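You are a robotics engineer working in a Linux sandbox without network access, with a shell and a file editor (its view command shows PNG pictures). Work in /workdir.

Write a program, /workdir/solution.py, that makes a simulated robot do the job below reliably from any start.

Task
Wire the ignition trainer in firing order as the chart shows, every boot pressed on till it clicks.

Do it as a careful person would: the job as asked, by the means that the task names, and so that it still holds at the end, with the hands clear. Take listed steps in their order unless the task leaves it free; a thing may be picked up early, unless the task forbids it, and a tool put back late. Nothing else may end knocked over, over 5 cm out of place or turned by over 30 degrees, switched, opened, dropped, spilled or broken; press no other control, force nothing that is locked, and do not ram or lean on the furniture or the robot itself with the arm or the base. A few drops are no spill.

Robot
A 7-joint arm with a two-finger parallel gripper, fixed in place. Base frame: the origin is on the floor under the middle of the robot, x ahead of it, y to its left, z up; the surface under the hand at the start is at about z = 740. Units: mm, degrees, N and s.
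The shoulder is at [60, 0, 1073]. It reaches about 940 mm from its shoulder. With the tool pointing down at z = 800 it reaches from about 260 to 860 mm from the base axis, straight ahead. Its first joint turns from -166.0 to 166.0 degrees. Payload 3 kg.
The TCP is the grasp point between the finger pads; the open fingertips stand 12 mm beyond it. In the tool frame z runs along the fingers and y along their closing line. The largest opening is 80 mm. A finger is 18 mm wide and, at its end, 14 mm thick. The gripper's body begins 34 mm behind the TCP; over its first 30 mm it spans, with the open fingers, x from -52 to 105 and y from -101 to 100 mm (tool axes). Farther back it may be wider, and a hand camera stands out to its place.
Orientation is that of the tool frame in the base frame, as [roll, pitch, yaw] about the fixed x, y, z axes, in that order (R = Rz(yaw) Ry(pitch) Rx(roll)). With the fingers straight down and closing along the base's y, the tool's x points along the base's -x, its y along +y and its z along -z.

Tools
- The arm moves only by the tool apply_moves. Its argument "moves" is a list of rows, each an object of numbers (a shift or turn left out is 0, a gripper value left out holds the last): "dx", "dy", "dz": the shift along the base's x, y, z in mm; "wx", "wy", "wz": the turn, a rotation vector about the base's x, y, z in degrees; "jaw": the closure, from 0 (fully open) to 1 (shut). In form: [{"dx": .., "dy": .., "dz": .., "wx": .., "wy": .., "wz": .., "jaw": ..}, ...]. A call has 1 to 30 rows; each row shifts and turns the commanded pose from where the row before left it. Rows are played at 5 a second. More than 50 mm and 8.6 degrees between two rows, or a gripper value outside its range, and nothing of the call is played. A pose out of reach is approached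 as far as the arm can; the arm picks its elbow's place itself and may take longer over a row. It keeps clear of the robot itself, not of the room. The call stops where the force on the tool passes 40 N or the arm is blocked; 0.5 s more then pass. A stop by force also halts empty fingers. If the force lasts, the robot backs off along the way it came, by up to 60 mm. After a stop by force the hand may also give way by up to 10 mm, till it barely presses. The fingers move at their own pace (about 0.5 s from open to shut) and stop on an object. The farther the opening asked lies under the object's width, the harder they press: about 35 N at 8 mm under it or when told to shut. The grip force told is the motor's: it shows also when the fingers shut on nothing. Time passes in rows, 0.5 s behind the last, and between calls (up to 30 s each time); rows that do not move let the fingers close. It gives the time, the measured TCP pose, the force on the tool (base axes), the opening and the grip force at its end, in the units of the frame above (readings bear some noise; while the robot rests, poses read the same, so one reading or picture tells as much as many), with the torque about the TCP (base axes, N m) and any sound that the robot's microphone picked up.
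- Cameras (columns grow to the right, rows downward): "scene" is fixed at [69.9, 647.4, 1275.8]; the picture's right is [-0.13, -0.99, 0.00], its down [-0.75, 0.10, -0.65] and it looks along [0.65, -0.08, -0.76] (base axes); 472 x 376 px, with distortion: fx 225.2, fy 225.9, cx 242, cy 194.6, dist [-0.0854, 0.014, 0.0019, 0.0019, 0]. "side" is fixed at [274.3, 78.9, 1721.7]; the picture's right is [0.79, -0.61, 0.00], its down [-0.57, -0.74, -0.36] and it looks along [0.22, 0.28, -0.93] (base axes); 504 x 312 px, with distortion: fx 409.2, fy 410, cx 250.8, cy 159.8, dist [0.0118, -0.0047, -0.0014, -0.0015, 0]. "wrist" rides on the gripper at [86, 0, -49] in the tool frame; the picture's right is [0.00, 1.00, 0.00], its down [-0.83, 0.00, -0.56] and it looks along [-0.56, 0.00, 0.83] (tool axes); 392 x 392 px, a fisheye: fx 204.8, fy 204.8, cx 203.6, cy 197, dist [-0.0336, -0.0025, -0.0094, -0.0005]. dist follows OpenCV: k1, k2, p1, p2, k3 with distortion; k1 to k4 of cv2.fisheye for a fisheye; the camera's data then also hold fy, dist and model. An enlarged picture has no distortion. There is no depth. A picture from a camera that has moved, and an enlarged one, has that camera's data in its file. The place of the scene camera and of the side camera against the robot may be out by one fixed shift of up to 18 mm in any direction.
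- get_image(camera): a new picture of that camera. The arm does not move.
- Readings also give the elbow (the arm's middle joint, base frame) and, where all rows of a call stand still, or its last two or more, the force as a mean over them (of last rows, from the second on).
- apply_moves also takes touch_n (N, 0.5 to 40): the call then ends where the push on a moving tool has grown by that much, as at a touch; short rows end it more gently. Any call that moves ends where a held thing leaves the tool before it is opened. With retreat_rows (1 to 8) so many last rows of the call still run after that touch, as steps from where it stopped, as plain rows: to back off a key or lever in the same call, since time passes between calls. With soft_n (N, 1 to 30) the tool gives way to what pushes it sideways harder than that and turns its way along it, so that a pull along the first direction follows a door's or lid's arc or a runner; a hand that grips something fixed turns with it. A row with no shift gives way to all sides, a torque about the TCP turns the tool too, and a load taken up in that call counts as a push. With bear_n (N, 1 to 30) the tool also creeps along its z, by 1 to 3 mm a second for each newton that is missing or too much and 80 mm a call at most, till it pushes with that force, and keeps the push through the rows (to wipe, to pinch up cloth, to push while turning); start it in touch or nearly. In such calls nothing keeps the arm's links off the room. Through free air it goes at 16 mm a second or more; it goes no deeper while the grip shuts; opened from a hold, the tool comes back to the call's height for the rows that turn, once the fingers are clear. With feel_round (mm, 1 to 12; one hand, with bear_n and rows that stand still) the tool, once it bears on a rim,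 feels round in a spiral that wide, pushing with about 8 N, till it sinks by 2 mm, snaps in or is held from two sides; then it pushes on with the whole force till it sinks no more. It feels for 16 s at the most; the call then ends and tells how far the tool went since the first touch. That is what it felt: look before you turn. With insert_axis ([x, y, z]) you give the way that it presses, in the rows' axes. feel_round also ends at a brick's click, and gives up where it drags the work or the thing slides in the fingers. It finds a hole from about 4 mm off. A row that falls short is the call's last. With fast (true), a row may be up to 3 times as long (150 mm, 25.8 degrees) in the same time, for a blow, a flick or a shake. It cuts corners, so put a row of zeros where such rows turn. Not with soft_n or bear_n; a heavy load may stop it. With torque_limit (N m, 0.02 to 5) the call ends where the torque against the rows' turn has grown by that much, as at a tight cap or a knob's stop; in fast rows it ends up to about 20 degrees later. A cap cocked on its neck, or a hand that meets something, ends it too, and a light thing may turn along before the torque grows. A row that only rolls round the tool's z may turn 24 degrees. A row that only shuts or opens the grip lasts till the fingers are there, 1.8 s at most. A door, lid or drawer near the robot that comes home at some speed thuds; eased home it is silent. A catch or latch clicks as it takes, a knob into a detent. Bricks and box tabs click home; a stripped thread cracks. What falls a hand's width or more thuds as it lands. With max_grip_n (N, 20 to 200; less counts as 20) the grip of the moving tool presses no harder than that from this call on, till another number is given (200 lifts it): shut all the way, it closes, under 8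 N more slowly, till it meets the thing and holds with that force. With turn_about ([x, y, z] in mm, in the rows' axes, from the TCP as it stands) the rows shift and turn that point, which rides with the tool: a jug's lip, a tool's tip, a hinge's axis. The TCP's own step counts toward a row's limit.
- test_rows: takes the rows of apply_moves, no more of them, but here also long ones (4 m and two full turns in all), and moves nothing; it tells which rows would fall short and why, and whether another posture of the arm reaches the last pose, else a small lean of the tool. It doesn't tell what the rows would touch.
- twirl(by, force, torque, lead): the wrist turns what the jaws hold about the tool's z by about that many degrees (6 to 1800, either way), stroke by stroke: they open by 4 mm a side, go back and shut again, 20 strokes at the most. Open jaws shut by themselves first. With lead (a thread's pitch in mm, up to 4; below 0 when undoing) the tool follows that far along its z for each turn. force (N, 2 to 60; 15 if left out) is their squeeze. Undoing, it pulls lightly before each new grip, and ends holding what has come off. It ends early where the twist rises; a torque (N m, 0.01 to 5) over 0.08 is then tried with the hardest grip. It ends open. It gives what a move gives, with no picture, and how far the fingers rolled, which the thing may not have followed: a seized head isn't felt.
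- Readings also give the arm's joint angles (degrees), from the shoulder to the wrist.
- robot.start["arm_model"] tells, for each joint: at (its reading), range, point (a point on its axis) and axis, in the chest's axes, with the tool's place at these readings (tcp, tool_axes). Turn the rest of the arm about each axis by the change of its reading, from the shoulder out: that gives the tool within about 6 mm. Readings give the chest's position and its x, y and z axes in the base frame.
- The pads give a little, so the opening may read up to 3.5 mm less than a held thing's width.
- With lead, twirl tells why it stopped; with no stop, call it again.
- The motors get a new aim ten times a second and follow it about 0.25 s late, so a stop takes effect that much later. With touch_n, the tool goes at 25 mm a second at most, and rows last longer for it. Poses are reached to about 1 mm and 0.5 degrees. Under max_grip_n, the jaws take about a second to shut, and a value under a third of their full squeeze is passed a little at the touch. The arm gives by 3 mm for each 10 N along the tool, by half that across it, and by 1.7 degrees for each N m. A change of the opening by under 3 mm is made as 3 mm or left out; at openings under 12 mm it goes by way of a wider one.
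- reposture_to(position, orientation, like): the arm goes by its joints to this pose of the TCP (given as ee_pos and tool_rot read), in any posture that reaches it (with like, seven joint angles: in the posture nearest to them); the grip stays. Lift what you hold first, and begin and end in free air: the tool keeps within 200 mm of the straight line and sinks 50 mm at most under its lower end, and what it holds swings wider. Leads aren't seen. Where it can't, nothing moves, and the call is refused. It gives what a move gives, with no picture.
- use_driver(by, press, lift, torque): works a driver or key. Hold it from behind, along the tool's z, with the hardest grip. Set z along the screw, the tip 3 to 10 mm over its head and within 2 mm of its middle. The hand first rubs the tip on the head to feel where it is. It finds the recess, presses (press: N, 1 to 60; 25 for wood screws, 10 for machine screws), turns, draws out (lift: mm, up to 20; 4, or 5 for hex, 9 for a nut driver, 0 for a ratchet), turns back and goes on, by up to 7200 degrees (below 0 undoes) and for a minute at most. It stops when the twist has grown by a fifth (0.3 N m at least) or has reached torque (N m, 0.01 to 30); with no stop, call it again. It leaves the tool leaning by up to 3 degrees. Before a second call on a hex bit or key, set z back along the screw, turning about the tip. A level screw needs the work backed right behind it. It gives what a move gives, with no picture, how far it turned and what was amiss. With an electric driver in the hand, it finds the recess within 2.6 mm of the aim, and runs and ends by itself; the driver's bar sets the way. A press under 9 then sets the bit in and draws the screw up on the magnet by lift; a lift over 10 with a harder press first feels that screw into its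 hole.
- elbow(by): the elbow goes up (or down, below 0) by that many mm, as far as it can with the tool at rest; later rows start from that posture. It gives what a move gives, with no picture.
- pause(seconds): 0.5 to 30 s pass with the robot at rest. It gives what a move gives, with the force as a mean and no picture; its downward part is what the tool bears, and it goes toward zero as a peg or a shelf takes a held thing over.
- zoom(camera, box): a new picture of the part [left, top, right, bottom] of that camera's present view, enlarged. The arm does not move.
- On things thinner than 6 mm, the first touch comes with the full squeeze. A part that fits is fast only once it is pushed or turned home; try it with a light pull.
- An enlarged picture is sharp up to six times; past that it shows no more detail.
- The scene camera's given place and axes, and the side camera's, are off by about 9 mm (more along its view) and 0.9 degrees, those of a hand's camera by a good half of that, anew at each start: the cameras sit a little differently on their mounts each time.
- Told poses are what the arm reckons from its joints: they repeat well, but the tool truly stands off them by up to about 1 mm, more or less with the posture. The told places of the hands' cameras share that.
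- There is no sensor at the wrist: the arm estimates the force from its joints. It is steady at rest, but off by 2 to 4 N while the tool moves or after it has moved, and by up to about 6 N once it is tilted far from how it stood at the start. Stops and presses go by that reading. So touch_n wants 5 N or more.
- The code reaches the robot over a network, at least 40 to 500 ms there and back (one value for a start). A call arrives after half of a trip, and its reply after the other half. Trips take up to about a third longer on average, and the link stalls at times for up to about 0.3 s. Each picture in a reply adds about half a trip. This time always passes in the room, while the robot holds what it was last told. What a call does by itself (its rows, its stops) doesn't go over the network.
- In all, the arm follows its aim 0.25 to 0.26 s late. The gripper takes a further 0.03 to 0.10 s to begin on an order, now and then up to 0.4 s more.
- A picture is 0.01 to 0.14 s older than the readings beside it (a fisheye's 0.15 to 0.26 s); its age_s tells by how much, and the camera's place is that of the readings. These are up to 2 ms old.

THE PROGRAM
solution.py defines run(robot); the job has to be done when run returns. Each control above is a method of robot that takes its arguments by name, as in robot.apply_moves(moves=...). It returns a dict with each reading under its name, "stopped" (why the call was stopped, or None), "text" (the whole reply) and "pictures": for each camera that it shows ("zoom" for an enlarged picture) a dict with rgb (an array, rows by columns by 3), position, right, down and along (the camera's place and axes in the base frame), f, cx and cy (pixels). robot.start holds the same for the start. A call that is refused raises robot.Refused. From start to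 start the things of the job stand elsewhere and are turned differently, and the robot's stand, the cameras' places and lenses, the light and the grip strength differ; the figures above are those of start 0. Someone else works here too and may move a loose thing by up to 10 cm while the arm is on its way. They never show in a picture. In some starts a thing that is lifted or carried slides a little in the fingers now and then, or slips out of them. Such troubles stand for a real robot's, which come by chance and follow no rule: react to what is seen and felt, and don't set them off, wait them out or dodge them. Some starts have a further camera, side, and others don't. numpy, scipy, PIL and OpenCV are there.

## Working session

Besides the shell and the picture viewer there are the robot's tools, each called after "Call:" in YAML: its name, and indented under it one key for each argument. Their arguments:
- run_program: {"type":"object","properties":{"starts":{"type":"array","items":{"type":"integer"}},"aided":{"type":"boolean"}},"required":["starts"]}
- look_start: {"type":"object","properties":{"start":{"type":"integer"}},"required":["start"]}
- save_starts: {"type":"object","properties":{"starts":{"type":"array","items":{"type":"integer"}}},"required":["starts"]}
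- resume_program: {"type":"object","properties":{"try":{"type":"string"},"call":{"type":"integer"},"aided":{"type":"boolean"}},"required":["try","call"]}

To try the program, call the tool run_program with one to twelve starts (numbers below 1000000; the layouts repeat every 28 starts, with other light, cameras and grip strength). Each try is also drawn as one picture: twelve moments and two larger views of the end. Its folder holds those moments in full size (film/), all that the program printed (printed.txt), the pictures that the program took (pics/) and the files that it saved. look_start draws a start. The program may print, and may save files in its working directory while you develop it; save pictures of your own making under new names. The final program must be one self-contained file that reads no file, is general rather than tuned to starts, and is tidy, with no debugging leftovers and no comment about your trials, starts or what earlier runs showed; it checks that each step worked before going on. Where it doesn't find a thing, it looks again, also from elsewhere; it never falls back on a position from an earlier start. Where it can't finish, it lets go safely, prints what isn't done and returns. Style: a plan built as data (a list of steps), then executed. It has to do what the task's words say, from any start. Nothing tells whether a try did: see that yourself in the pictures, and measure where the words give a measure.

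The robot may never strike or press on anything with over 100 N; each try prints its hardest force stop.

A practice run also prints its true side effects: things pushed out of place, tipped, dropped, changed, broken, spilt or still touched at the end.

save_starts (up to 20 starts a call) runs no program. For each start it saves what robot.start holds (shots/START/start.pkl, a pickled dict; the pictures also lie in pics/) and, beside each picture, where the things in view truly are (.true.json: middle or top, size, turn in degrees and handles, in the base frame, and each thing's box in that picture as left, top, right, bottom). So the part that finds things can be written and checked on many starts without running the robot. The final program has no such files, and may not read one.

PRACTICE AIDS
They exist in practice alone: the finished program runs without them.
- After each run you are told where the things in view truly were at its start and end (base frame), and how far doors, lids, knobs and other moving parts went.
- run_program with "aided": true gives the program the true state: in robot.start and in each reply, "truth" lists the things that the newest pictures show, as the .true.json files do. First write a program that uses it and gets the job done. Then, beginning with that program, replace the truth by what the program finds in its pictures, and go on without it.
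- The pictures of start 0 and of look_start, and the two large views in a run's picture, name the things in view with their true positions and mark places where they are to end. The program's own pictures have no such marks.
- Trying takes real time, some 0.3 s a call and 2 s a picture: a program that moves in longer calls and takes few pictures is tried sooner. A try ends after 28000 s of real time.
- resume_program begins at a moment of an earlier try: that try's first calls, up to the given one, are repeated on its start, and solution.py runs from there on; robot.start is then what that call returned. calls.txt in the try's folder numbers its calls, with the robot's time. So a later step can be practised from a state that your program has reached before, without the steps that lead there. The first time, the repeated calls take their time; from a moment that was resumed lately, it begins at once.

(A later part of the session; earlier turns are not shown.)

Call:
run_program:
  starts: [53,54,55,56,57,58,59,61]

```text
start 53: the program ran to its end; ended at 867 s after 586 calls; force stops 0; side effects: none; picture: runs/038_start53/film.png
truly, at the start (base frame, mm): plug lead middle [164.0, 555.0, 745.0]; long boot middle [231.0, 459.0, 749.0], turned 59.0 degrees; short boot middle [271.0, 534.0, 751.0], turned -158.0 degrees; plug lead middle [680.0, 72.0, 745.0]; long boot middle [596.0, 153.0, 749.0], turned -178.0 degrees; short boot middle [675.0, 181.0, 751.0], turned 32.0 degrees; plug lead middle [255.0, 693.0, 745.0]; long boot middle [315.0, 593.0, 749.0], turned 54.0 degrees; short boot middle [360.0, 664.0, 751.0], turned -163.0 degrees; plug lead middle [791.0, 241.0, 745.0]; long boot middle [679.0, 275.0, 749.0], turned -151.0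 degrees; short boot middle [738.0, 336.0, 751.0], turned 59.0 degrees; coil lead middle [324.0, 390.0, 805.0]; short boot middle [368.0, 268.0, 751.0], turned 43.0 degrees
truly, at the end (base frame, mm): plug lead middle [448.0, 444.0, 941.0]; long boot middle [457.0, 534.0, 839.0], turned 161.0 degrees; short boot middle [428.0, 367.0, 843.0], turned 173.0 degrees; plug lead middle [547.0, 377.0, 946.0]; long boot middle [605.0, 387.0, 840.0], turned -170.0 degrees; short boot middle [502.0, 366.0, 844.0], turned 119.0 degrees; plug lead middle [475.0, 407.0, 942.0]; long boot middle [507.0, 485.0, 840.0], turned 159.0 degrees; short boot middle [464.0, 331.0, 844.0], turned 165.0 degrees; plug lead middle [505.0, 420.0, 945.0]; long boot middle [556.0, 436.0, 840.0], turned -168.0 degrees; short boot middle [466.0, 403.0, 842.0], turned 136.0 degrees; coil lead middle [405.0, 376.0, 919.0]; short boot middle [466.0, 366.0, 854.0], turned 152.0 degrees; chart middle [665.0, 630.0, 873.0], turned -44.0 degrees
cpu ; 45 ; last ; [' 523 STEP tower 4'] ;   29 !! faults {'plug 2': 3, 'tower 1': 3} ;  170 setback: the cable slipped out ;  587 !! left []

start 54: the program ran to its end; ended at 1348 s after 889 calls; force stops 0; side effects: none; picture: runs/038_start54/film.png
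truly, at the start (base frame, mm): plug lead middle [202.0, 494.0, 745.0]; long boot middle [242.0, 383.0, 749.0], turned 43.0 degrees; short boot middle [300.0, 445.0, 751.0], turned -174.0 degrees; plug lead middle [655.0, 55.0, 745.0]; long boot middle [552.0, 111.0, 749.0], turned -162.0 degrees; short boot middle [621.0, 159.0, 751.0], turned 47.0 degrees; plug lead middle [372.0, 685.0, 745.0]; long boot middle [362.0, 568.0, 749.0], turned 19.0 degrees; short boot middle [440.0, 599.0, 751.0], turned 162.0 degrees; plug lead middle [856.0, 196.0, 745.0]; long boot middle [749.0, 243.0, 749.0], turned -157.0 degrees; short boot middle [813.0, 297.0, 751.0], turned 52.0 degrees; coil lead middle [361.0, 347.0, 804.0]; short boot middle [412.0, 226.0, 751.0], turned 53.0 degrees; chart middle [688.0, 607.0, 873.0], turned -37.0 degrees
truly, at the end (base frame, mm): plug lead middle [430.0, 390.0, 816.0]; long boot middle [436.0, 494.0, 776.0], turned 175.0 degrees; short boot middle [461.0, 462.0, 761.0], turned 160.0 degrees; plug lead middle [506.0, 374.0, 942.0]; long boot middle [542.0, 450.0, 840.0], turned -168.0 degrees; short boot middle [500.0, 295.0, 844.0], turned 172.0 degrees; plug lead middle [483.0, 407.0, 941.0]; long boot middle [493.0, 499.0, 840.0], turned 162.0 degrees; short boot middle [464.0, 331.0, 842.0], turned 172.0 degrees; plug lead middle [538.0, 384.0, 945.0]; long boot middle [591.0, 401.0, 840.0], turned -170.0 degrees; short boot middle [501.0, 368.0, 842.0], turned 133.0 degrees; coil lead middle [435.0, 337.0, 910.0]; short boot middle [501.0, 331.0, 856.0], turned 147.0 degrees
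cpu ; 123 ; last ; [' 846 STEP plug 4'] ;   29 !! faults {'plug 1': 6, 'tower 2': 2} ;   62 setback: the cable slipped out ;  196 setback: the boot does not hold still in the fingers ;  580 setback: no loose long boot was found ;  642 setback: no loose long boot was found ;  703 setback: no loose long boot was found ;  764 setback: no loose long boot was found ;  826 setback: no loose long boot was found ;  887 setback: no loose long boot was found ;  890 !! left ['plug 4', 'tower 4']

start 55: the program ran to its end; ended at 1003 s after 598 calls; force stops 0; side effects: none; picture: runs/038_start55/film.png
truly, at the start (base frame, mm): plug lead middle [140.0, 592.0, 745.0]; long boot middle [230.0, 516.0, 749.0], turned 73.0 degrees; short boot middle [250.0, 598.0, 751.0], turned -144.0 degrees; plug lead middle [632.0, 77.0, 745.0]; long boot middle [519.0, 110.0, 749.0], turned -150.0 degrees; short boot middle [577.0, 171.0, 751.0], turned 60.0 degrees; plug lead middle [319.0, 678.0, 745.0]; long boot middle [417.0, 614.0, 749.0], turned 80.0 degrees; short boot middle [426.0, 698.0, 751.0], turned -137.0 degrees; plug lead middle [709.0, 166.0, 745.0]; long boot middle [637.0, 258.0, 749.0], turned 174.0 degrees; short boot middle [720.0, 275.0, 751.0], turned 24.0 degrees; coil lead middle [316.0, 333.0, 802.0]; short boot middle [383.0, 200.0, 751.0], turned 43.0 degrees
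truly, at the end (base frame, mm): plug lead middle [410.0, 409.0, 941.0]; long boot middle [422.0, 499.0, 839.0], turned 156.0 degrees; short boot middle [392.0, 331.0, 842.0], turned 164.0 degrees; plug lead middle [470.0, 387.0, 945.0]; long boot middle [520.0, 402.0, 840.0], turned -178.0 degrees; short boot middle [430.0, 368.0, 843.0], turned 132.0 degrees; plug lead middle [518.0, 335.0, 945.0]; long boot middle [570.0, 351.0, 839.0], turned 162.0 degrees; short boot middle [467.0, 331.0, 842.0], turned 112.0 degrees; plug lead middle [432.0, 375.0, 940.0]; long boot middle [471.0, 450.0, 839.0], turned -167.0 degrees; short boot middle [429.0, 295.0, 843.0], turned 173.0 degrees; coil lead middle [362.0, 340.0, 912.0]; short boot middle [430.0, 331.0, 854.0], turned 156.0 degrees; chart middle [739.0, 538.0, 873.0], turned -38.0 degrees
cpu ; 44 ; last ; [' 535 STEP tower 4'] ;   29 !! faults {'plug 2': 1, 'tower 3': 4} ;  165 setback: the cable slipped out ;  599 !! left []

start 56: the program ran to its end; ended at 1133 s after 640 calls; force stops 0; side effects: none; picture: runs/038_start56/film.png
truly, at the start (base frame, mm): plug lead middle [172.0, 555.0, 745.0]; long boot middle [251.0, 469.0, 749.0], turned 66.0 degrees; short boot middle [281.0, 548.0, 751.0], turned -151.0 degrees; plug lead middle [622.0, 78.0, 745.0]; long boot middle [514.0, 123.0, 749.0], turned -157.0 degrees; short boot middle [578.0, 178.0, 751.0], turned 53.0 degrees; plug lead middle [257.0, 671.0, 745.0]; long boot middle [345.0, 593.0, 749.0], turned 72.0 degrees; short boot middle [366.0, 675.0, 751.0], turned -145.0 degrees; plug lead middle [736.0, 163.0, 745.0]; long boot middle [623.0, 195.0, 749.0], turned -150.0 degrees; short boot middle [680.0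, 257.0, 751.0], turned 60.0 degrees; coil lead middle [349.0, 378.0, 804.0]; short boot middle [415.0, 250.0, 751.0], turned -144.0 degrees
truly, at the end (base frame, mm): plug lead middle [473.0, 408.0, 941.0]; long boot middle [507.0, 485.0, 839.0], turned 161.0 degrees; short boot middle [465.0, 330.0, 843.0], turned 158.0 degrees; plug lead middle [512.0, 415.0, 943.0]; long boot middle [556.0, 437.0, 839.0], turned -166.0 degrees; short boot middle [466.0, 403.0, 842.0], turned 164.0 degrees; plug lead middle [444.0, 439.0, 939.0]; long boot middle [457.0, 534.0, 839.0], turned -177.0 degrees; short boot middle [428.0, 366.0, 843.0], turned -168.0 degrees; plug lead middle [548.0, 375.0, 945.0]; long boot middle [605.0, 387.0, 840.0], turned -174.0 degrees; short boot middle [503.0, 366.0, 843.0], turned 119.0 degrees; coil lead middle [403.0, 379.0, 919.0]; short boot middle [465.0, 366.0, 854.0], turned 159.0 degrees; chart middle [703.0, 590.0, 873.0], turned -47.0 degrees
cpu ; 54 ; last ; [' 576 STEP tower 4'] ;   29 !! faults {'plug 2': 3, 'tower 3': 3} ;  168 setback: the cable slipped out ;  403 setback: the boot does not show below the fingers ;  641 !! left []

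start 57: the program ran to its end; ended at 1151 s after 671 calls; force stops 0; side effects: none; picture: runs/038_start57/film.png
truly, at the start (base frame, mm): plug lead middle [115.0, 606.0, 745.0]; long boot middle [182.0, 510.0, 749.0], turned 59.0 degrees; short boot middle [222.0, 584.0, 751.0], turned -158.0 degrees; plug lead middle [584.0, 141.0, 745.0]; long boot middle [467.0, 150.0, 749.0], turned -139.0 degrees; short boot middle [511.0, 222.0, 751.0], turned 71.0 degrees; plug lead middle [273.0, 752.0, 745.0]; long boot middle [312.0, 642.0, 749.0], turned 43.0 degrees; short boot middle [370.0, 703.0, 751.0], turned -174.0 degrees; plug lead middle [738.0, 235.0, 745.0]; long boot middle [625.0, 265.0, 749.0], turned -149.0 degrees; short boot middle [681.0, 328.0, 751.0], turned 61.0 degrees; coil lead middle [284.0, 365.0, 802.0]; short boot middle [351.0, 228.0, 751.0], turned 43.0 degrees
truly, at the end (base frame, mm): plug lead middle [411.0, 407.0, 943.0]; long boot middle [436.0, 485.0, 839.0], turned 172.0 degrees; short boot middle [393.0, 331.0, 843.0], turned 170.0 degrees; plug lead middle [431.0, 425.0, 945.0]; long boot middle [485.0, 437.0, 839.0], turned -168.0 degrees; short boot middle [395.0, 404.0, 844.0], turned 134.0 degrees; plug lead middle [376.0, 441.0, 940.0]; long boot middle [386.0, 534.0, 839.0], turned 170.0 degrees; short boot middle [357.0, 366.0, 842.0], turned -180.0 degrees; plug lead middle [744.0, 172.0, 745.0]; long boot middle [654.0, 236.0, 749.0], turned 36.0 degrees; short boot middle [688.0, 257.0, 751.0], turned -126.0 degrees; coil lead middle [306.0, 366.0, 800.0]; short boot middle [377.0, 223.0, 751.0], turned -149.0 degrees
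cpu ; 60 ; last ; [' 654 STEP middle tower'] ;   29 !! faults {'plug 3': 2, 'middle tower': 2} ;  275 setback: the cable slipped out ;  450 setback: the cable slipped out ;  487 setback: there is no room to pinch the cable ;  524 setback: there is no room to pinch the cable ;  559 setback: there is no room to pinch the cable ;  596 setback: there is no room to pinch the cable ;  633 setback: there is no room to pinch the cable ;  669 setback: there is no room to pinch the cable ;  672 !! left ['middle tower', 'plug 4', 'tower 4']

start 58: the program ran to its end; ended at 1102 s after 683 calls; force stops 0; side effects: none; picture: runs/038_start58/film.png
truly, at the start (base frame, mm): plug lead middle [203.0, 648.0, 745.0]; long boot middle [246.0, 539.0, 749.0], turned 45.0 degrees; short boot middle [302.0, 602.0, 751.0], turned -172.0 degrees; plug lead middle [650.0, 104.0, 745.0]; long boot middle [536.0, 132.0, 749.0], turned -147.0 degrees; short boot middle [591.0, 196.0, 751.0], turned 62.0 degrees; plug lead middle [306.0, 732.0, 745.0]; long boot middle [371.0, 634.0, 749.0], turned 57.0 degrees; short boot middle [413.0, 707.0, 751.0], turned -160.0 degrees; plug lead middle [848.0, 261.0, 745.0]; long boot middle [733.0, 282.0, 749.0], turned -144.0 degrees; short boot middle [783.0, 349.0, 751.0], turned 65.0 degrees; coil lead middle [331.0, 388.0, 805.0]; short boot middle [391.0, 272.0, 751.0], turned 48.0 degrees
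truly, at the end (base frame, mm): plug lead middle [451.0, 437.0, 940.0]; long boot middle [457.0, 534.0, 840.0], turned 166.0 degrees; short boot middle [428.0, 367.0, 843.0], turned 175.0 degrees; plug lead middle [503.0, 421.0, 945.0]; long boot middle [556.0, 436.0, 839.0], turned -168.0 degrees; short boot middle [465.0, 403.0, 842.0], turned 135.0 degrees; plug lead middle [535.0, 412.0, 777.0]; long boot middle [563.0, 527.0, 768.0], turned 159.0 degrees; short boot middle [444.0, 486.0, 759.0], turned -147.0 degrees; plug lead middle [469.0, 416.0, 939.0]; long boot middle [507.0, 486.0, 840.0], turned -142.0 degrees; short boot middle [466.0, 330.0, 843.0], turned 164.0 degrees; coil lead middle [309.0, 412.0, 810.0]; short boot middle [351.0, 324.0, 765.0], turned 128.0 degrees
cpu ; 54 ; last ; [' 661 STEP middle tower'] ;   29 !! faults {'plug 2': 5, 'middle tower': 3} ;  169 setback: the cable slipped out ;  204 setback: there is no room to pinch the cable ;  324 setback: the lead could not be followed to its free end ;  359 setback: the lead could not be followed to its free end ;  395 setback: the lead could not be followed to its free end ;  435 setback: the fingers did not close on one cable ;  641 setback: the boot does not show below the fingers ;  681 setback: the short boot is not where it was seen ;  684 !! left ['middle tower', 'plug 4', 'tower 4']

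start 59: the program ran to its end; ended at 1046 s after 689 calls; force stops 1, the hardest at 41 N; side effects: none; picture: runs/038_start59/film.png
truly, at the start (base frame, mm): plug lead middle [172.0, 575.0, 745.0]; long boot middle [233.0, 475.0, 749.0], turned 55.0 degrees; short boot middle [277.0, 546.0, 751.0], turned -162.0 degrees; plug lead middle [656.0, 112.0, 745.0]; long boot middle [545.0, 149.0, 749.0], turned -153.0 degrees; short boot middle [605.0, 209.0, 751.0], turned 57.0 degrees; plug lead middle [290.0, 704.0, 745.0]; long boot middle [350.0, 603.0, 749.0], turned 54.0 degrees; short boot middle [396.0, 674.0, 751.0], turned -163.0 degrees; plug lead middle [795.0, 183.0, 745.0]; long boot middle [698.0, 249.0, 749.0], turned -168.0 degrees; short boot middle [772.0, 290.0, 751.0], turned 41.0 degrees; coil lead middle [344.0, 391.0, 805.0]; short boot middle [418.0, 283.0, 751.0], turned 42.0 degrees
truly, at the end (base frame, mm): plug lead middle [393.0, 449.0, 904.0]; long boot middle [457.0, 534.0, 839.0], turned 168.0 degrees; short boot middle [428.0, 367.0, 844.0], turned 168.0 degrees; plug lead middle [512.0, 404.0, 940.0]; long boot middle [556.0, 437.0, 840.0], turned -166.0 degrees; short boot middle [465.0, 404.0, 842.0], turned 136.0 degrees; plug lead middle [482.0, 404.0, 927.0]; long boot middle [506.0, 486.0, 840.0], turned 162.0 degrees; short boot middle [464.0, 329.0, 843.0], turned 168.0 degrees; plug lead middle [547.0, 386.0, 945.0]; long boot middle [605.0, 387.0, 840.0], turned -178.0 degrees; short boot middle [502.0, 366.0, 844.0], turned 116.0 degrees; coil lead middle [392.0, 377.0, 906.0]; short boot middle [465.0, 366.0, 854.0], turned 167.0 degrees; chart middle [748.0, 618.0, 873.0], turned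 -27.0 degrees
cpu ; 55 ; last ; [' 626 STEP tower 4'] ;   29 !! faults {'plug 1': 2, 'tower 1': 1} ;   58 setback: the cable slipped out ;  178 setback: the arm did not get there (stopped in row 4: t ;  500 setback: the boot does not hold still in the fingers ;  690 !! left []

start 61: the program ran to its end; ended at 1536 s after 900 calls; force stops 1, the hardest at 49 N; side effects: none; picture: runs/038_start61/film.png
truly, at the start (base frame, mm): plug lead middle [-19.0, 612.0, 745.0]; long boot middle [56.0, 522.0, 749.0], turned 63.0 degrees; short boot middle [90.0, 599.0, 751.0], turned -154.0 degrees; plug lead middle [479.0, 107.0, 745.0]; long boot middle [388.0, 180.0, 749.0], turned -173.0 degrees; short boot middle [464.0, 215.0, 751.0], turned 37.0 degrees; plug lead middle [184.0, 770.0, 745.0]; long boot middle [169.0, 653.0, 749.0], turned 16.0 degrees; short boot middle [249.0, 682.0, 751.0], turned 159.0 degrees; plug lead middle [608.0, 226.0, 745.0]; long boot middle [515.0, 297.0, 749.0], turned -171.0 degrees; short boot middle [590.0, 334.0, 751.0], turned 39.0 degrees; coil lead middle [167.0, 422.0, 805.0]; short boot middle [236.0, 307.0, 751.0], turned 41.0 degrees
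truly, at the end (base frame, mm): plug lead middle [232.0, 478.0, 912.0]; long boot middle [281.0, 570.0, 839.0], turned 161.0 degrees; short boot middle [253.0, 399.0, 845.0], turned 170.0 degrees; plug lead middle [271.0, 369.0, 859.0]; long boot middle [276.0, 345.0, 772.0], turned -115.0 degrees; short boot middle [351.0, 385.0, 769.0], turned -107.0 degrees; plug lead middle [268.0, 438.0, 899.0]; long boot middle [330.0, 521.0, 840.0], turned 163.0 degrees; short boot middle [289.0, 365.0, 842.0], turned -178.0 degrees; plug lead middle [326.0, 461.0, 945.0]; long boot middle [379.0, 472.0, 839.0], turned -170.0 degrees; short boot middle [289.0, 439.0, 844.0], turned 131.0 degrees; coil lead middle [217.0, 417.0, 917.0]; short boot middle [287.0, 403.0, 856.0], turned 164.0 degrees
cpu ; 97 ; last ; [' 854 STEP plug 4'] ;   29 !! faults {'plug 4': 7, 'middle tower': 4} ;  187   missed ;  196 setback: the boot does not show below the fingers ;  318 setback: the fingers did not close on one cable ;  356 setback: the lead could not be followed to its free end ;  404 setback: the arm did not get there (stopped in row 7: t ;  466 setback: the cable slipped out ;  745 setback: the cable slipped out ;  832 setback: the boot does not hold still in the fingers ;  898 setback: no loose long boot was found ;  901 !! left ['plug 4', 'tower 4']
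```

```bash
cd /workdir; ls; ls src dev runs | head -150; wc -l src/*.py
```

```text
dev
pics
runs
shots
solution.py
src
start0
view
dev:
U.npy
ba0.py
ba1.py
ba2.py
base.py
build.sh
cache.py
calls.py
caps.npy
ed.py
exp.py
fault.py
ik0.py
lib.py
m2.py
mont.py
n.sh
replay.py
show.py
t0.py
t1.py
t10.py
t11.py
t12.py
t13.py
t14.py
t15.py
t16.py
t17.py
t18.py
t19.py
t2.py
t20.py
t21.py
t22.py
t23.py
t24.py
t25.py
t26.py
t27.py
t28.py
t29.py
t3.py
t30.py
t31.py
t32.py
t33.py
t34.py
t4.py
t5.py
t6.py
t7.py
t8.py
t9.py
tail.py
wrap.py
x1.py
x2.py
x3.py
x4.py
x5.py
x6.py
x7.py
xc.py

runs:
002_start1
004_start0
005_start0
006_start0
007_start0
008_start0
009_start0
010_start0
011_start0
012_start0
012_start12
012_start15
013_start15
014_start12
014_start15
014_start16
014_start20
015_start0
016_start0
017_start0
018_start0
019_start0
020_start0
021_start0
022_start0
023_start0
023_start3
024_start0
025_start0
026_start0
027_start0
028_start0
029_start0
030_start0
031_start0
032_start0
033_start0
034_start0
035_start1
035_start10
035_start2
035_start3
035_start5
035_start7
036_start10
036_start11
036_start12
036_start16
036_start17
036_start21
036_start22
036_start9
037_start32
037_start34
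037_start36
037_start40
037_start41
037_start42
037_start43
037_start46
037_start47
037_start48
037_start51
037_start52
038_start53
038_start54
038_start55
038_start56
038_start57
038_start58
038_start59
038_start61

src:
a_head.py
b_arm.py
c_view.py
d_trainer.py
e_boots.py
e_cable.py
f_room.py
g_hand.py
h_seat.py
  109 src/a_head.py
  178 src/b_arm.py
   65 src/c_view.py
  138 src/d_trainer.py
  190 src/e_boots.py
   54 src/e_cable.py
   67 src/f_room.py
  137 src/g_hand.py
  148 src/h_seat.py
  179 src/i_job.py
 1265 total
```

```bash
cd /workdir; cat src/a_head.py src/b_arm.py src/c_view.py
```

```text
"""Wire the ignition trainer.

All lengths are mm and all angles degrees. Once the trainer is found, everything is in
its frame: origin on the table under the middle of the cap, x along the row of plugs
(1 to 4), y from the cap toward the plugs, z up.
"""
from collections import namedtuple
from contextlib import suppress
from functools import lru_cache

import cv2
import numpy as np
from scipy.optimize import least_squares
from scipy.spatial.transform import Rotation

UP = np.array([0.0, 0.0, 1.0])
TOOL_DOWN = np.diag([1.0, -1.0, -1.0])
TABLE_HEIGHT = 740.0

# Tops of the posts. Tower 1 has the white ring; 1-3-4-2 runs clockwise from it.
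POSTS = {
    "tower 1": (-26, -26, 96.7), "tower 3": (-26, 26, 96.7),
    "tower 4": (26, 26, 96.7), "tower 2": (26, -26, 96.7),
    "middle tower": (0, 0, 108.5),
    "plug 1": (-125, 115, 94.5), "plug 2": (-55, 115, 94.5),
    "plug 3": (15, 115, 94.5), "plug 4": (85, 115, 94.5),
}
POSTS = {name: np.array(top, float) for name, top in POSTS.items()}
TOWERS = np.array([top for name, top in POSTS.items() if "tower" in name])
CHART_WIDTH, CHART_HEIGHT, CHART_SLOPE = 420.0, 265.0, 2.08
COIL = np.array([-125.0, 10.0, 114.0])


class Trouble(Exception):
    """A step did not work; it may be tried again."""


# ---------------------------------------------------------------- geometry

def norm(v):
    return np.linalg.norm(v, axis=-1)


def unit(v):
    v = np.asarray(v, float)
    return v / (norm(v)[..., None] + 1e-9)


def dot(a, b):
    return np.sum(a * b, axis=-1)


def angle(a, b):
    return np.degrees(np.arccos(np.clip(dot(unit(a), unit(b)), -1, 1)))


def turn(vector):
    return Rotation.from_rotvec(vector, degrees=True).as_matrix()


def turn_vector(matrix):
    return Rotation.from_matrix(matrix).as_rotvec(degrees=True)


def heading(azimuth):
    a = np.radians(azimuth)
    return np.stack([np.cos(a), np.sin(a), 0 * a], -1)


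def azimuth_of(v):
    return np.degrees(np.arctan2(v[1], v[0]))


def wrap(degrees):
    return (degrees + 180) % 360 - 180


def swing(a, b):
    """The shortest turn from direction a to direction b, as a rotation vector."""
    return unit(np.cross(a, b)) * angle(a, b)


def tool_axes(azimuth, lean=0.0):
    """Fingers down, the camera toward `azimuth`, the hand leant that way by `lean`."""
    return turn(UP * azimuth) @ turn([0, lean, 0]) @ TOOL_DOWN


def off_segment(points, a, b):
    """Distances of points from the segment between a and b."""
    part = np.clip(dot(points - a, b - a) / dot(b - a, b - a), 0, 1)
    return norm(points - a - part[..., None] * (b - a))


def grid(*ranges):
    return np.stack(np.meshgrid(*ranges, indexing="ij"), -1).reshape(-1, len(ranges))


def climb(score, start, spread, rounds=12, count=200):
    """Cross-entropy search for the maximum of a vectorised score."""
    rng = np.random.default_rng(0)
    mean, cover = np.array(start, float), np.diag(np.square(spread, dtype=float))
    for _ in range(rounds):
        tries = rng.multivariate_normal(mean, cover, count, method="cholesky")
        best = tries[np.argsort(-score(tries))[:count // 8]]
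        cover = 0.2 * cover + 0.8 * (best - mean).T @ (best - mean) / len(best)
        mean = best.mean(0)
    return mean, score(mean[None])[0]


# ---------------------------------------------------------------- the robot

class Kinematics:
    """The arm's joints, in the base frame."""

    def __init__(self, start):
        model = start["arm_model"]
        self.zero = np.array(model["at"], float)
        self.low, self.high = np.array(model["range"], float).T
        self.low[3] = 30        # there the arm is fully stretched
        self.points = np.array(model["point"]) + start["chest position"]
        self.axes = unit(model["axis"])
        self.tcp = np.array(model["tcp"]) + start["chest position"]
        self.tool = Rotation.from_euler("xyz", start["tool_rot"], degrees=True).as_matrix()

    def forward(self, joints):
        rot, shift, points, axes = np.eye(3), np.zeros(3), [], []
        turns = turn(self.axes * (joints - self.zero)[:, None])
        for point, axis, step in zip(self.points, self.axes, turns):
            points.append(rot @ point + shift)
            axes.append(rot @ axis)
            shift = shift + rot @ (point - step @ point)
            rot = rot @ step
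        return rot @ self.tcp + shift, rot @ self.tool, np.array(points), np.array(axes)

    def solve(self, pos, rot):
        """Joints for a pose with the elbow up, and the margin to their limits (< 0: no reach)."""
        bearing = azimuth_of(pos - self.points[0])
        twist = split_turn(rot)[1]
        joints = np.array([bearing, 20, 0, 110, 0, 50, wrap(bearing - twist - 135) - 45])
        for _ in range(40):
            here, tool, points, axes = self.forward(joints)
            error = np.r_[pos - here, 5.2 * turn_vector(rot @ tool.T)]
            if norm(error) < 1:
                return joints, min((joints - self.low).min(), (self.high - joints).min())
            jacobian = np.r_[np.cross(axes, here - points).T, 300 * axes.T] * [1, 1, 0.4, 1, 1, 1, 1]
            step = jacobian.T @ np.linalg.solve(jacobian @ jacobian.T + 50 * np.eye(6), error)
            step = np.degrees(step) * [1, 1, 0.4, 1, 1, 1, 1]
            joints = joints + step / max(1, np.abs(step).max() / 15)
        return joints, -90.0


def split_turn(rot):
    """Tool axes as a lean from straight down (a rotation vector) and an azimuth."""
    lean = swing(-UP, rot[:, 2])
    return lean, azimuth_of(turn(-lean) @ rot[:, 0])


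class Arm:
    """Moves and readings in the trainer's frame."""

    def __init__(self, robot):
        self.robot = robot
        self.kinematics = Kinematics(robot.start)
        self.origin, self.axes = UP * TABLE_HEIGHT, np.eye(3)
        self.mount, self.gain = np.zeros(6), np.ones(3)
        self.reply = robot.start

    @property
    def base_rot(self):
        return Rotation.from_euler("xyz", self.reply["tool_rot"], degrees=True).as_matrix()

    @property
    def pos(self):
        return (self.reply["ee_pos"] - self.origin) @ self.axes

    @property
    def rot(self):
        return self.axes.T @ self.base_rot

    @property
    def joints(self):
        return np.array(self.reply["joint angles"], float)

    @property
    def force(self):
        return np.array(self.reply.get("mean force", self.reply["ft_force"])) @ self.axes

    @property
    def opening(self):
        return self.reply["grip_width"]

    def posture(self, pos, rot):
        return self.kinematics.solve(self.origin + self.axes @ pos, self.axes @ rot)

    def reaches(self, pos, rot, margin=6):
        return self.posture(pos, rot)[1] > margin

    def within_reach(self, pos, rot):
        """The pose, drawn toward the middle of the arm's range as far as needed."""
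        home = (-self.origin @ self.axes - pos) * [1, 1, 0]
        places = [pos + shift * np.sign(norm(home) - 450) * unit(home) for shift in range(0, 200, 20)]
        return next((place for place in places if self.reaches(place, rot)), pos), rot

    def rows(self, path, step):
        """Rows (shift, turn) through a list of poses; the wrist turns the way that its last joint allows."""
        rows, pos, rot, joints = [], self.pos, self.rot, self.joints
        for goal, goal_rot in path:
            (lean, twist), (goal_lean, goal_twist) = split_turn(rot), split_turn(goal_rot)
            spin = wrap(goal_twist - twist)
            if abs(spin) > 20:
                goal_joints = self.posture(goal, goal_rot)[0]
                expected = (goal_joints - joints) @ [1, 0, 1, 0, 0, 0, -1]
                spin, joints = expected + wrap(spin - expected), goal_joints
            count = int(max(norm(goal - pos) / step, (abs(spin) + norm(goal_lean - lean)) / 8)) + 1
            for part in np.arange(1, count + 1) / count:
                before, rot = rot, turn(lean + part * (goal_lean - lean)) @ tool_axes(twist + part * spin)
                rows.append(((goal - pos) / count, turn_vector(rot @ before.T)))
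            pos = goal
        return rows

    def play(self, rows, **options):
        """Play rows; False if the arm was stopped or fell short."""
        keys = ("dx", "dy", "dz", "wx", "wy", "wz")
        moves = [dict(zip(keys, np.r_[self.axes @ shift, self.axes @ spin].tolist())) for shift, spin in rows]
        for first in range(0, len(moves), 30):
            self.reply = self.robot.apply_moves(moves=moves[first:first + 30], **options)
            if self.reply["stopped"] or "out of reach" in self.reply["text"]:
                return False
        return True

    def follow(self, path, step=40):
        if not self.play(self.rows(path, step)):
            raise Trouble("the arm did not get there (%s)" % (self.reply["stopped"] or "out of reach"))

    def go(self, pos, rot=None, step=40):
        self.follow([(pos, self.rot if rot is None else rot)], step)

    def feel(self, pos, rot):
        """Go slowly toward a pose, till it is reached or something is touched."""
        self.play(self.rows([(pos, rot)], 4), touch_n=9)

    def lift_elbow(self):
        """In free air, undo the elbow's slow drift to one side."""
        joints, margin = self.posture(self.pos, self.rot)
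        if margin > 6 and abs(joints[0] - self.joints[0]) > 20:
            print("  reposture", self.joints.round(), joints.round())  # dev
            self.reply = self.robot.reposture_to(position=list(self.reply["ee_pos"]),
                                                 orientation=list(self.reply["tool_rot"]), like=joints.tolist())

    def open_to(self, width):
        self.reply = self.robot.apply_moves(moves=[{"jaw": max(0.0, 1 - width / 80)}])

    def view(self, target, reach):
        """An enlarged wrist picture of all within `reach` of `target`."""
        self.reply = self.robot.pause(seconds=0.5)
        lens = self.robot.start["pictures"]["wrist"]
        x, y, z = ((target - self.pos) @ self.rot - CAMERA_AT) @ CAMERA_AXES
        centre, half = np.array([lens["cx"], lens["cy"]]), lens["f"] * np.arctan(reach / norm([x, y, z]))
        offset = unit([x, y]) * lens["f"] * np.arctan2(np.hypot(x, y), z)
        size = np.array(lens["rgb"].shape[1::-1])
        box = np.r_[0, 0, size]
        if half < 150:
            # The box has to stay inside the fisheye's circle.
            shrink = min(1, (min(size) / 2 - 4) / norm(abs(offset) + half))
            box = np.clip(np.tile(centre, 2) + shrink * np.r_[offset - half, offset + half], 0, np.tile(size, 2))
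        box = [float(edge) for edge in box]
        picture = self.robot.zoom(camera="wrist", box=box)["pictures"]["zoom"]
        return self.as_view(picture)

    def as_view(self, picture):
        view = View(picture, self.base_rot, self.gain).place(self.origin, self.axes, self.mount)
        for way in (-1, 1):
            pad = grid([-10, 10], way * (self.opening / 2 + np.array([-1, 15])), [-22, 13])
            hull = cv2.convexHull(view.project(self.pos + pad @ self.rot.T).astype(np.int32))
            cv2.fillConvexPoly(view.rubber, hull, 0)
        return view

    def aim(self, target, distance, rot):
        """The TCP that puts `target` in the middle of the wrist camera's view."""
        return target - rot @ (CAMERA_AT + distance * CAMERA_AXES[:, 2])


STILL = (np.zeros(3), np.zeros(3))
CAMERA_AT = np.array([86.0, 0.0, -49.0])
CAMERA_AXES = np.array([[0, 1, 0], [-0.8278, 0, -0.5611], [-0.5611, 0, 0.8278]]).T


# ---------------------------------------------------------------- pictures

def ramp(value, zero, one):
    return np.clip((value - zero) / (one - zero), 0, 1)


class View:
    """An enlarged (undistorted) picture, with its camera's place."""

    def __init__(self, picture, tool=np.eye(3), gain=1.0):
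        self.picture, self.tool = picture, tool
        self.f, self.middle = picture["f"], np.array([picture["cx"], picture["cy"]], float)
        self.rgb = (picture["rgb"] * gain).astype(np.float32)
        self.smooth = cv2.GaussianBlur(self.rgb, (0, 0), 0.7)
        r, g, b = np.moveaxis(self.smooth, 2, 0)
        most, least = np.max([r, g, b], 0), np.min([r, g, b], 0)
        self.rubber = ramp(most, 105, 70) * ramp(most - least - 0.1 * most, 11, 3)
        self.cable = {"red": ramp(r / (np.maximum(g, b) + 3), 1.5, 2.1),
                      "blue": ramp(b / (np.maximum(r, g) + 3), 1.2, 1.5)}

    def place(self, origin, axes, mount=np.zeros(6)):
        """Put the camera into a frame; `mount` is its error on the hand (shift, turn)."""
        told = np.array([self.picture[key] for key in ("right", "down", "along")], float).T
        self.at = (self.picture["position"] + self.tool @ mount[:3] - origin) @ axes
        self.axes = axes.T @ turn(self.tool @ mount[3:]) @ told
        return self

    def project(self, points):
        local = (points - self.at) @ self.axes
        return self.middle + self.f * local[..., :2] / np.maximum(local[..., 2:], 1)

    def rays(self, pixels):
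        flat = (pixels - self.middle) / self.f
        return np.concatenate([flat, np.ones_like(flat[..., :1])], -1) @ self.axes.T

    def on_level(self, pixels, height):
        rays = self.rays(pixels)
        return self.at + rays * ((height - self.at[2]) / np.minimum(rays[..., 2:], -1e-3))

    def sees(self, points):
        pixels = self.project(points)
        inside = np.all((pixels > 0) & (pixels < np.array(self.rubber.shape[::-1]) - 1), -1)
        return inside & ((points - self.at) @ self.axes[:, 2] > 20)

    def scale(self, points):
        """Pixels to a millimetre at these points."""
        return self.f / np.maximum((points - self.at) @ self.axes[:, 2], 20)

    def sample(self, image, points, outside=0.0):
        pixels = self.project(points).astype(np.float32).reshape(-1, 2)
        padded = np.resize(pixels, (len(pixels) // 256 + 1, 256, 2))
        values = cv2.remap(image, padded, None, cv2.INTER_LINEAR, borderValue=(outside,) * 4)
        return values.reshape(-1, *image.shape[2:])[:len(pixels)].reshape(points.shape[:-1] + image.shape[2:])


def is_green(rgb):
    r, g, b = np.moveaxis(cv2.blur(rgb, (3, 3)), 2, 0)
    return ((g > 1.16 * np.maximum(r, b)) & (g > 30)).astype(np.float32)


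def is_reddish(rgb):
    r, g, b = np.moveaxis(cv2.blur(rgb, (3, 3)), 2, 0)
    return ((r > 1.5 * g) & (r > 35)).astype(np.float32)
```

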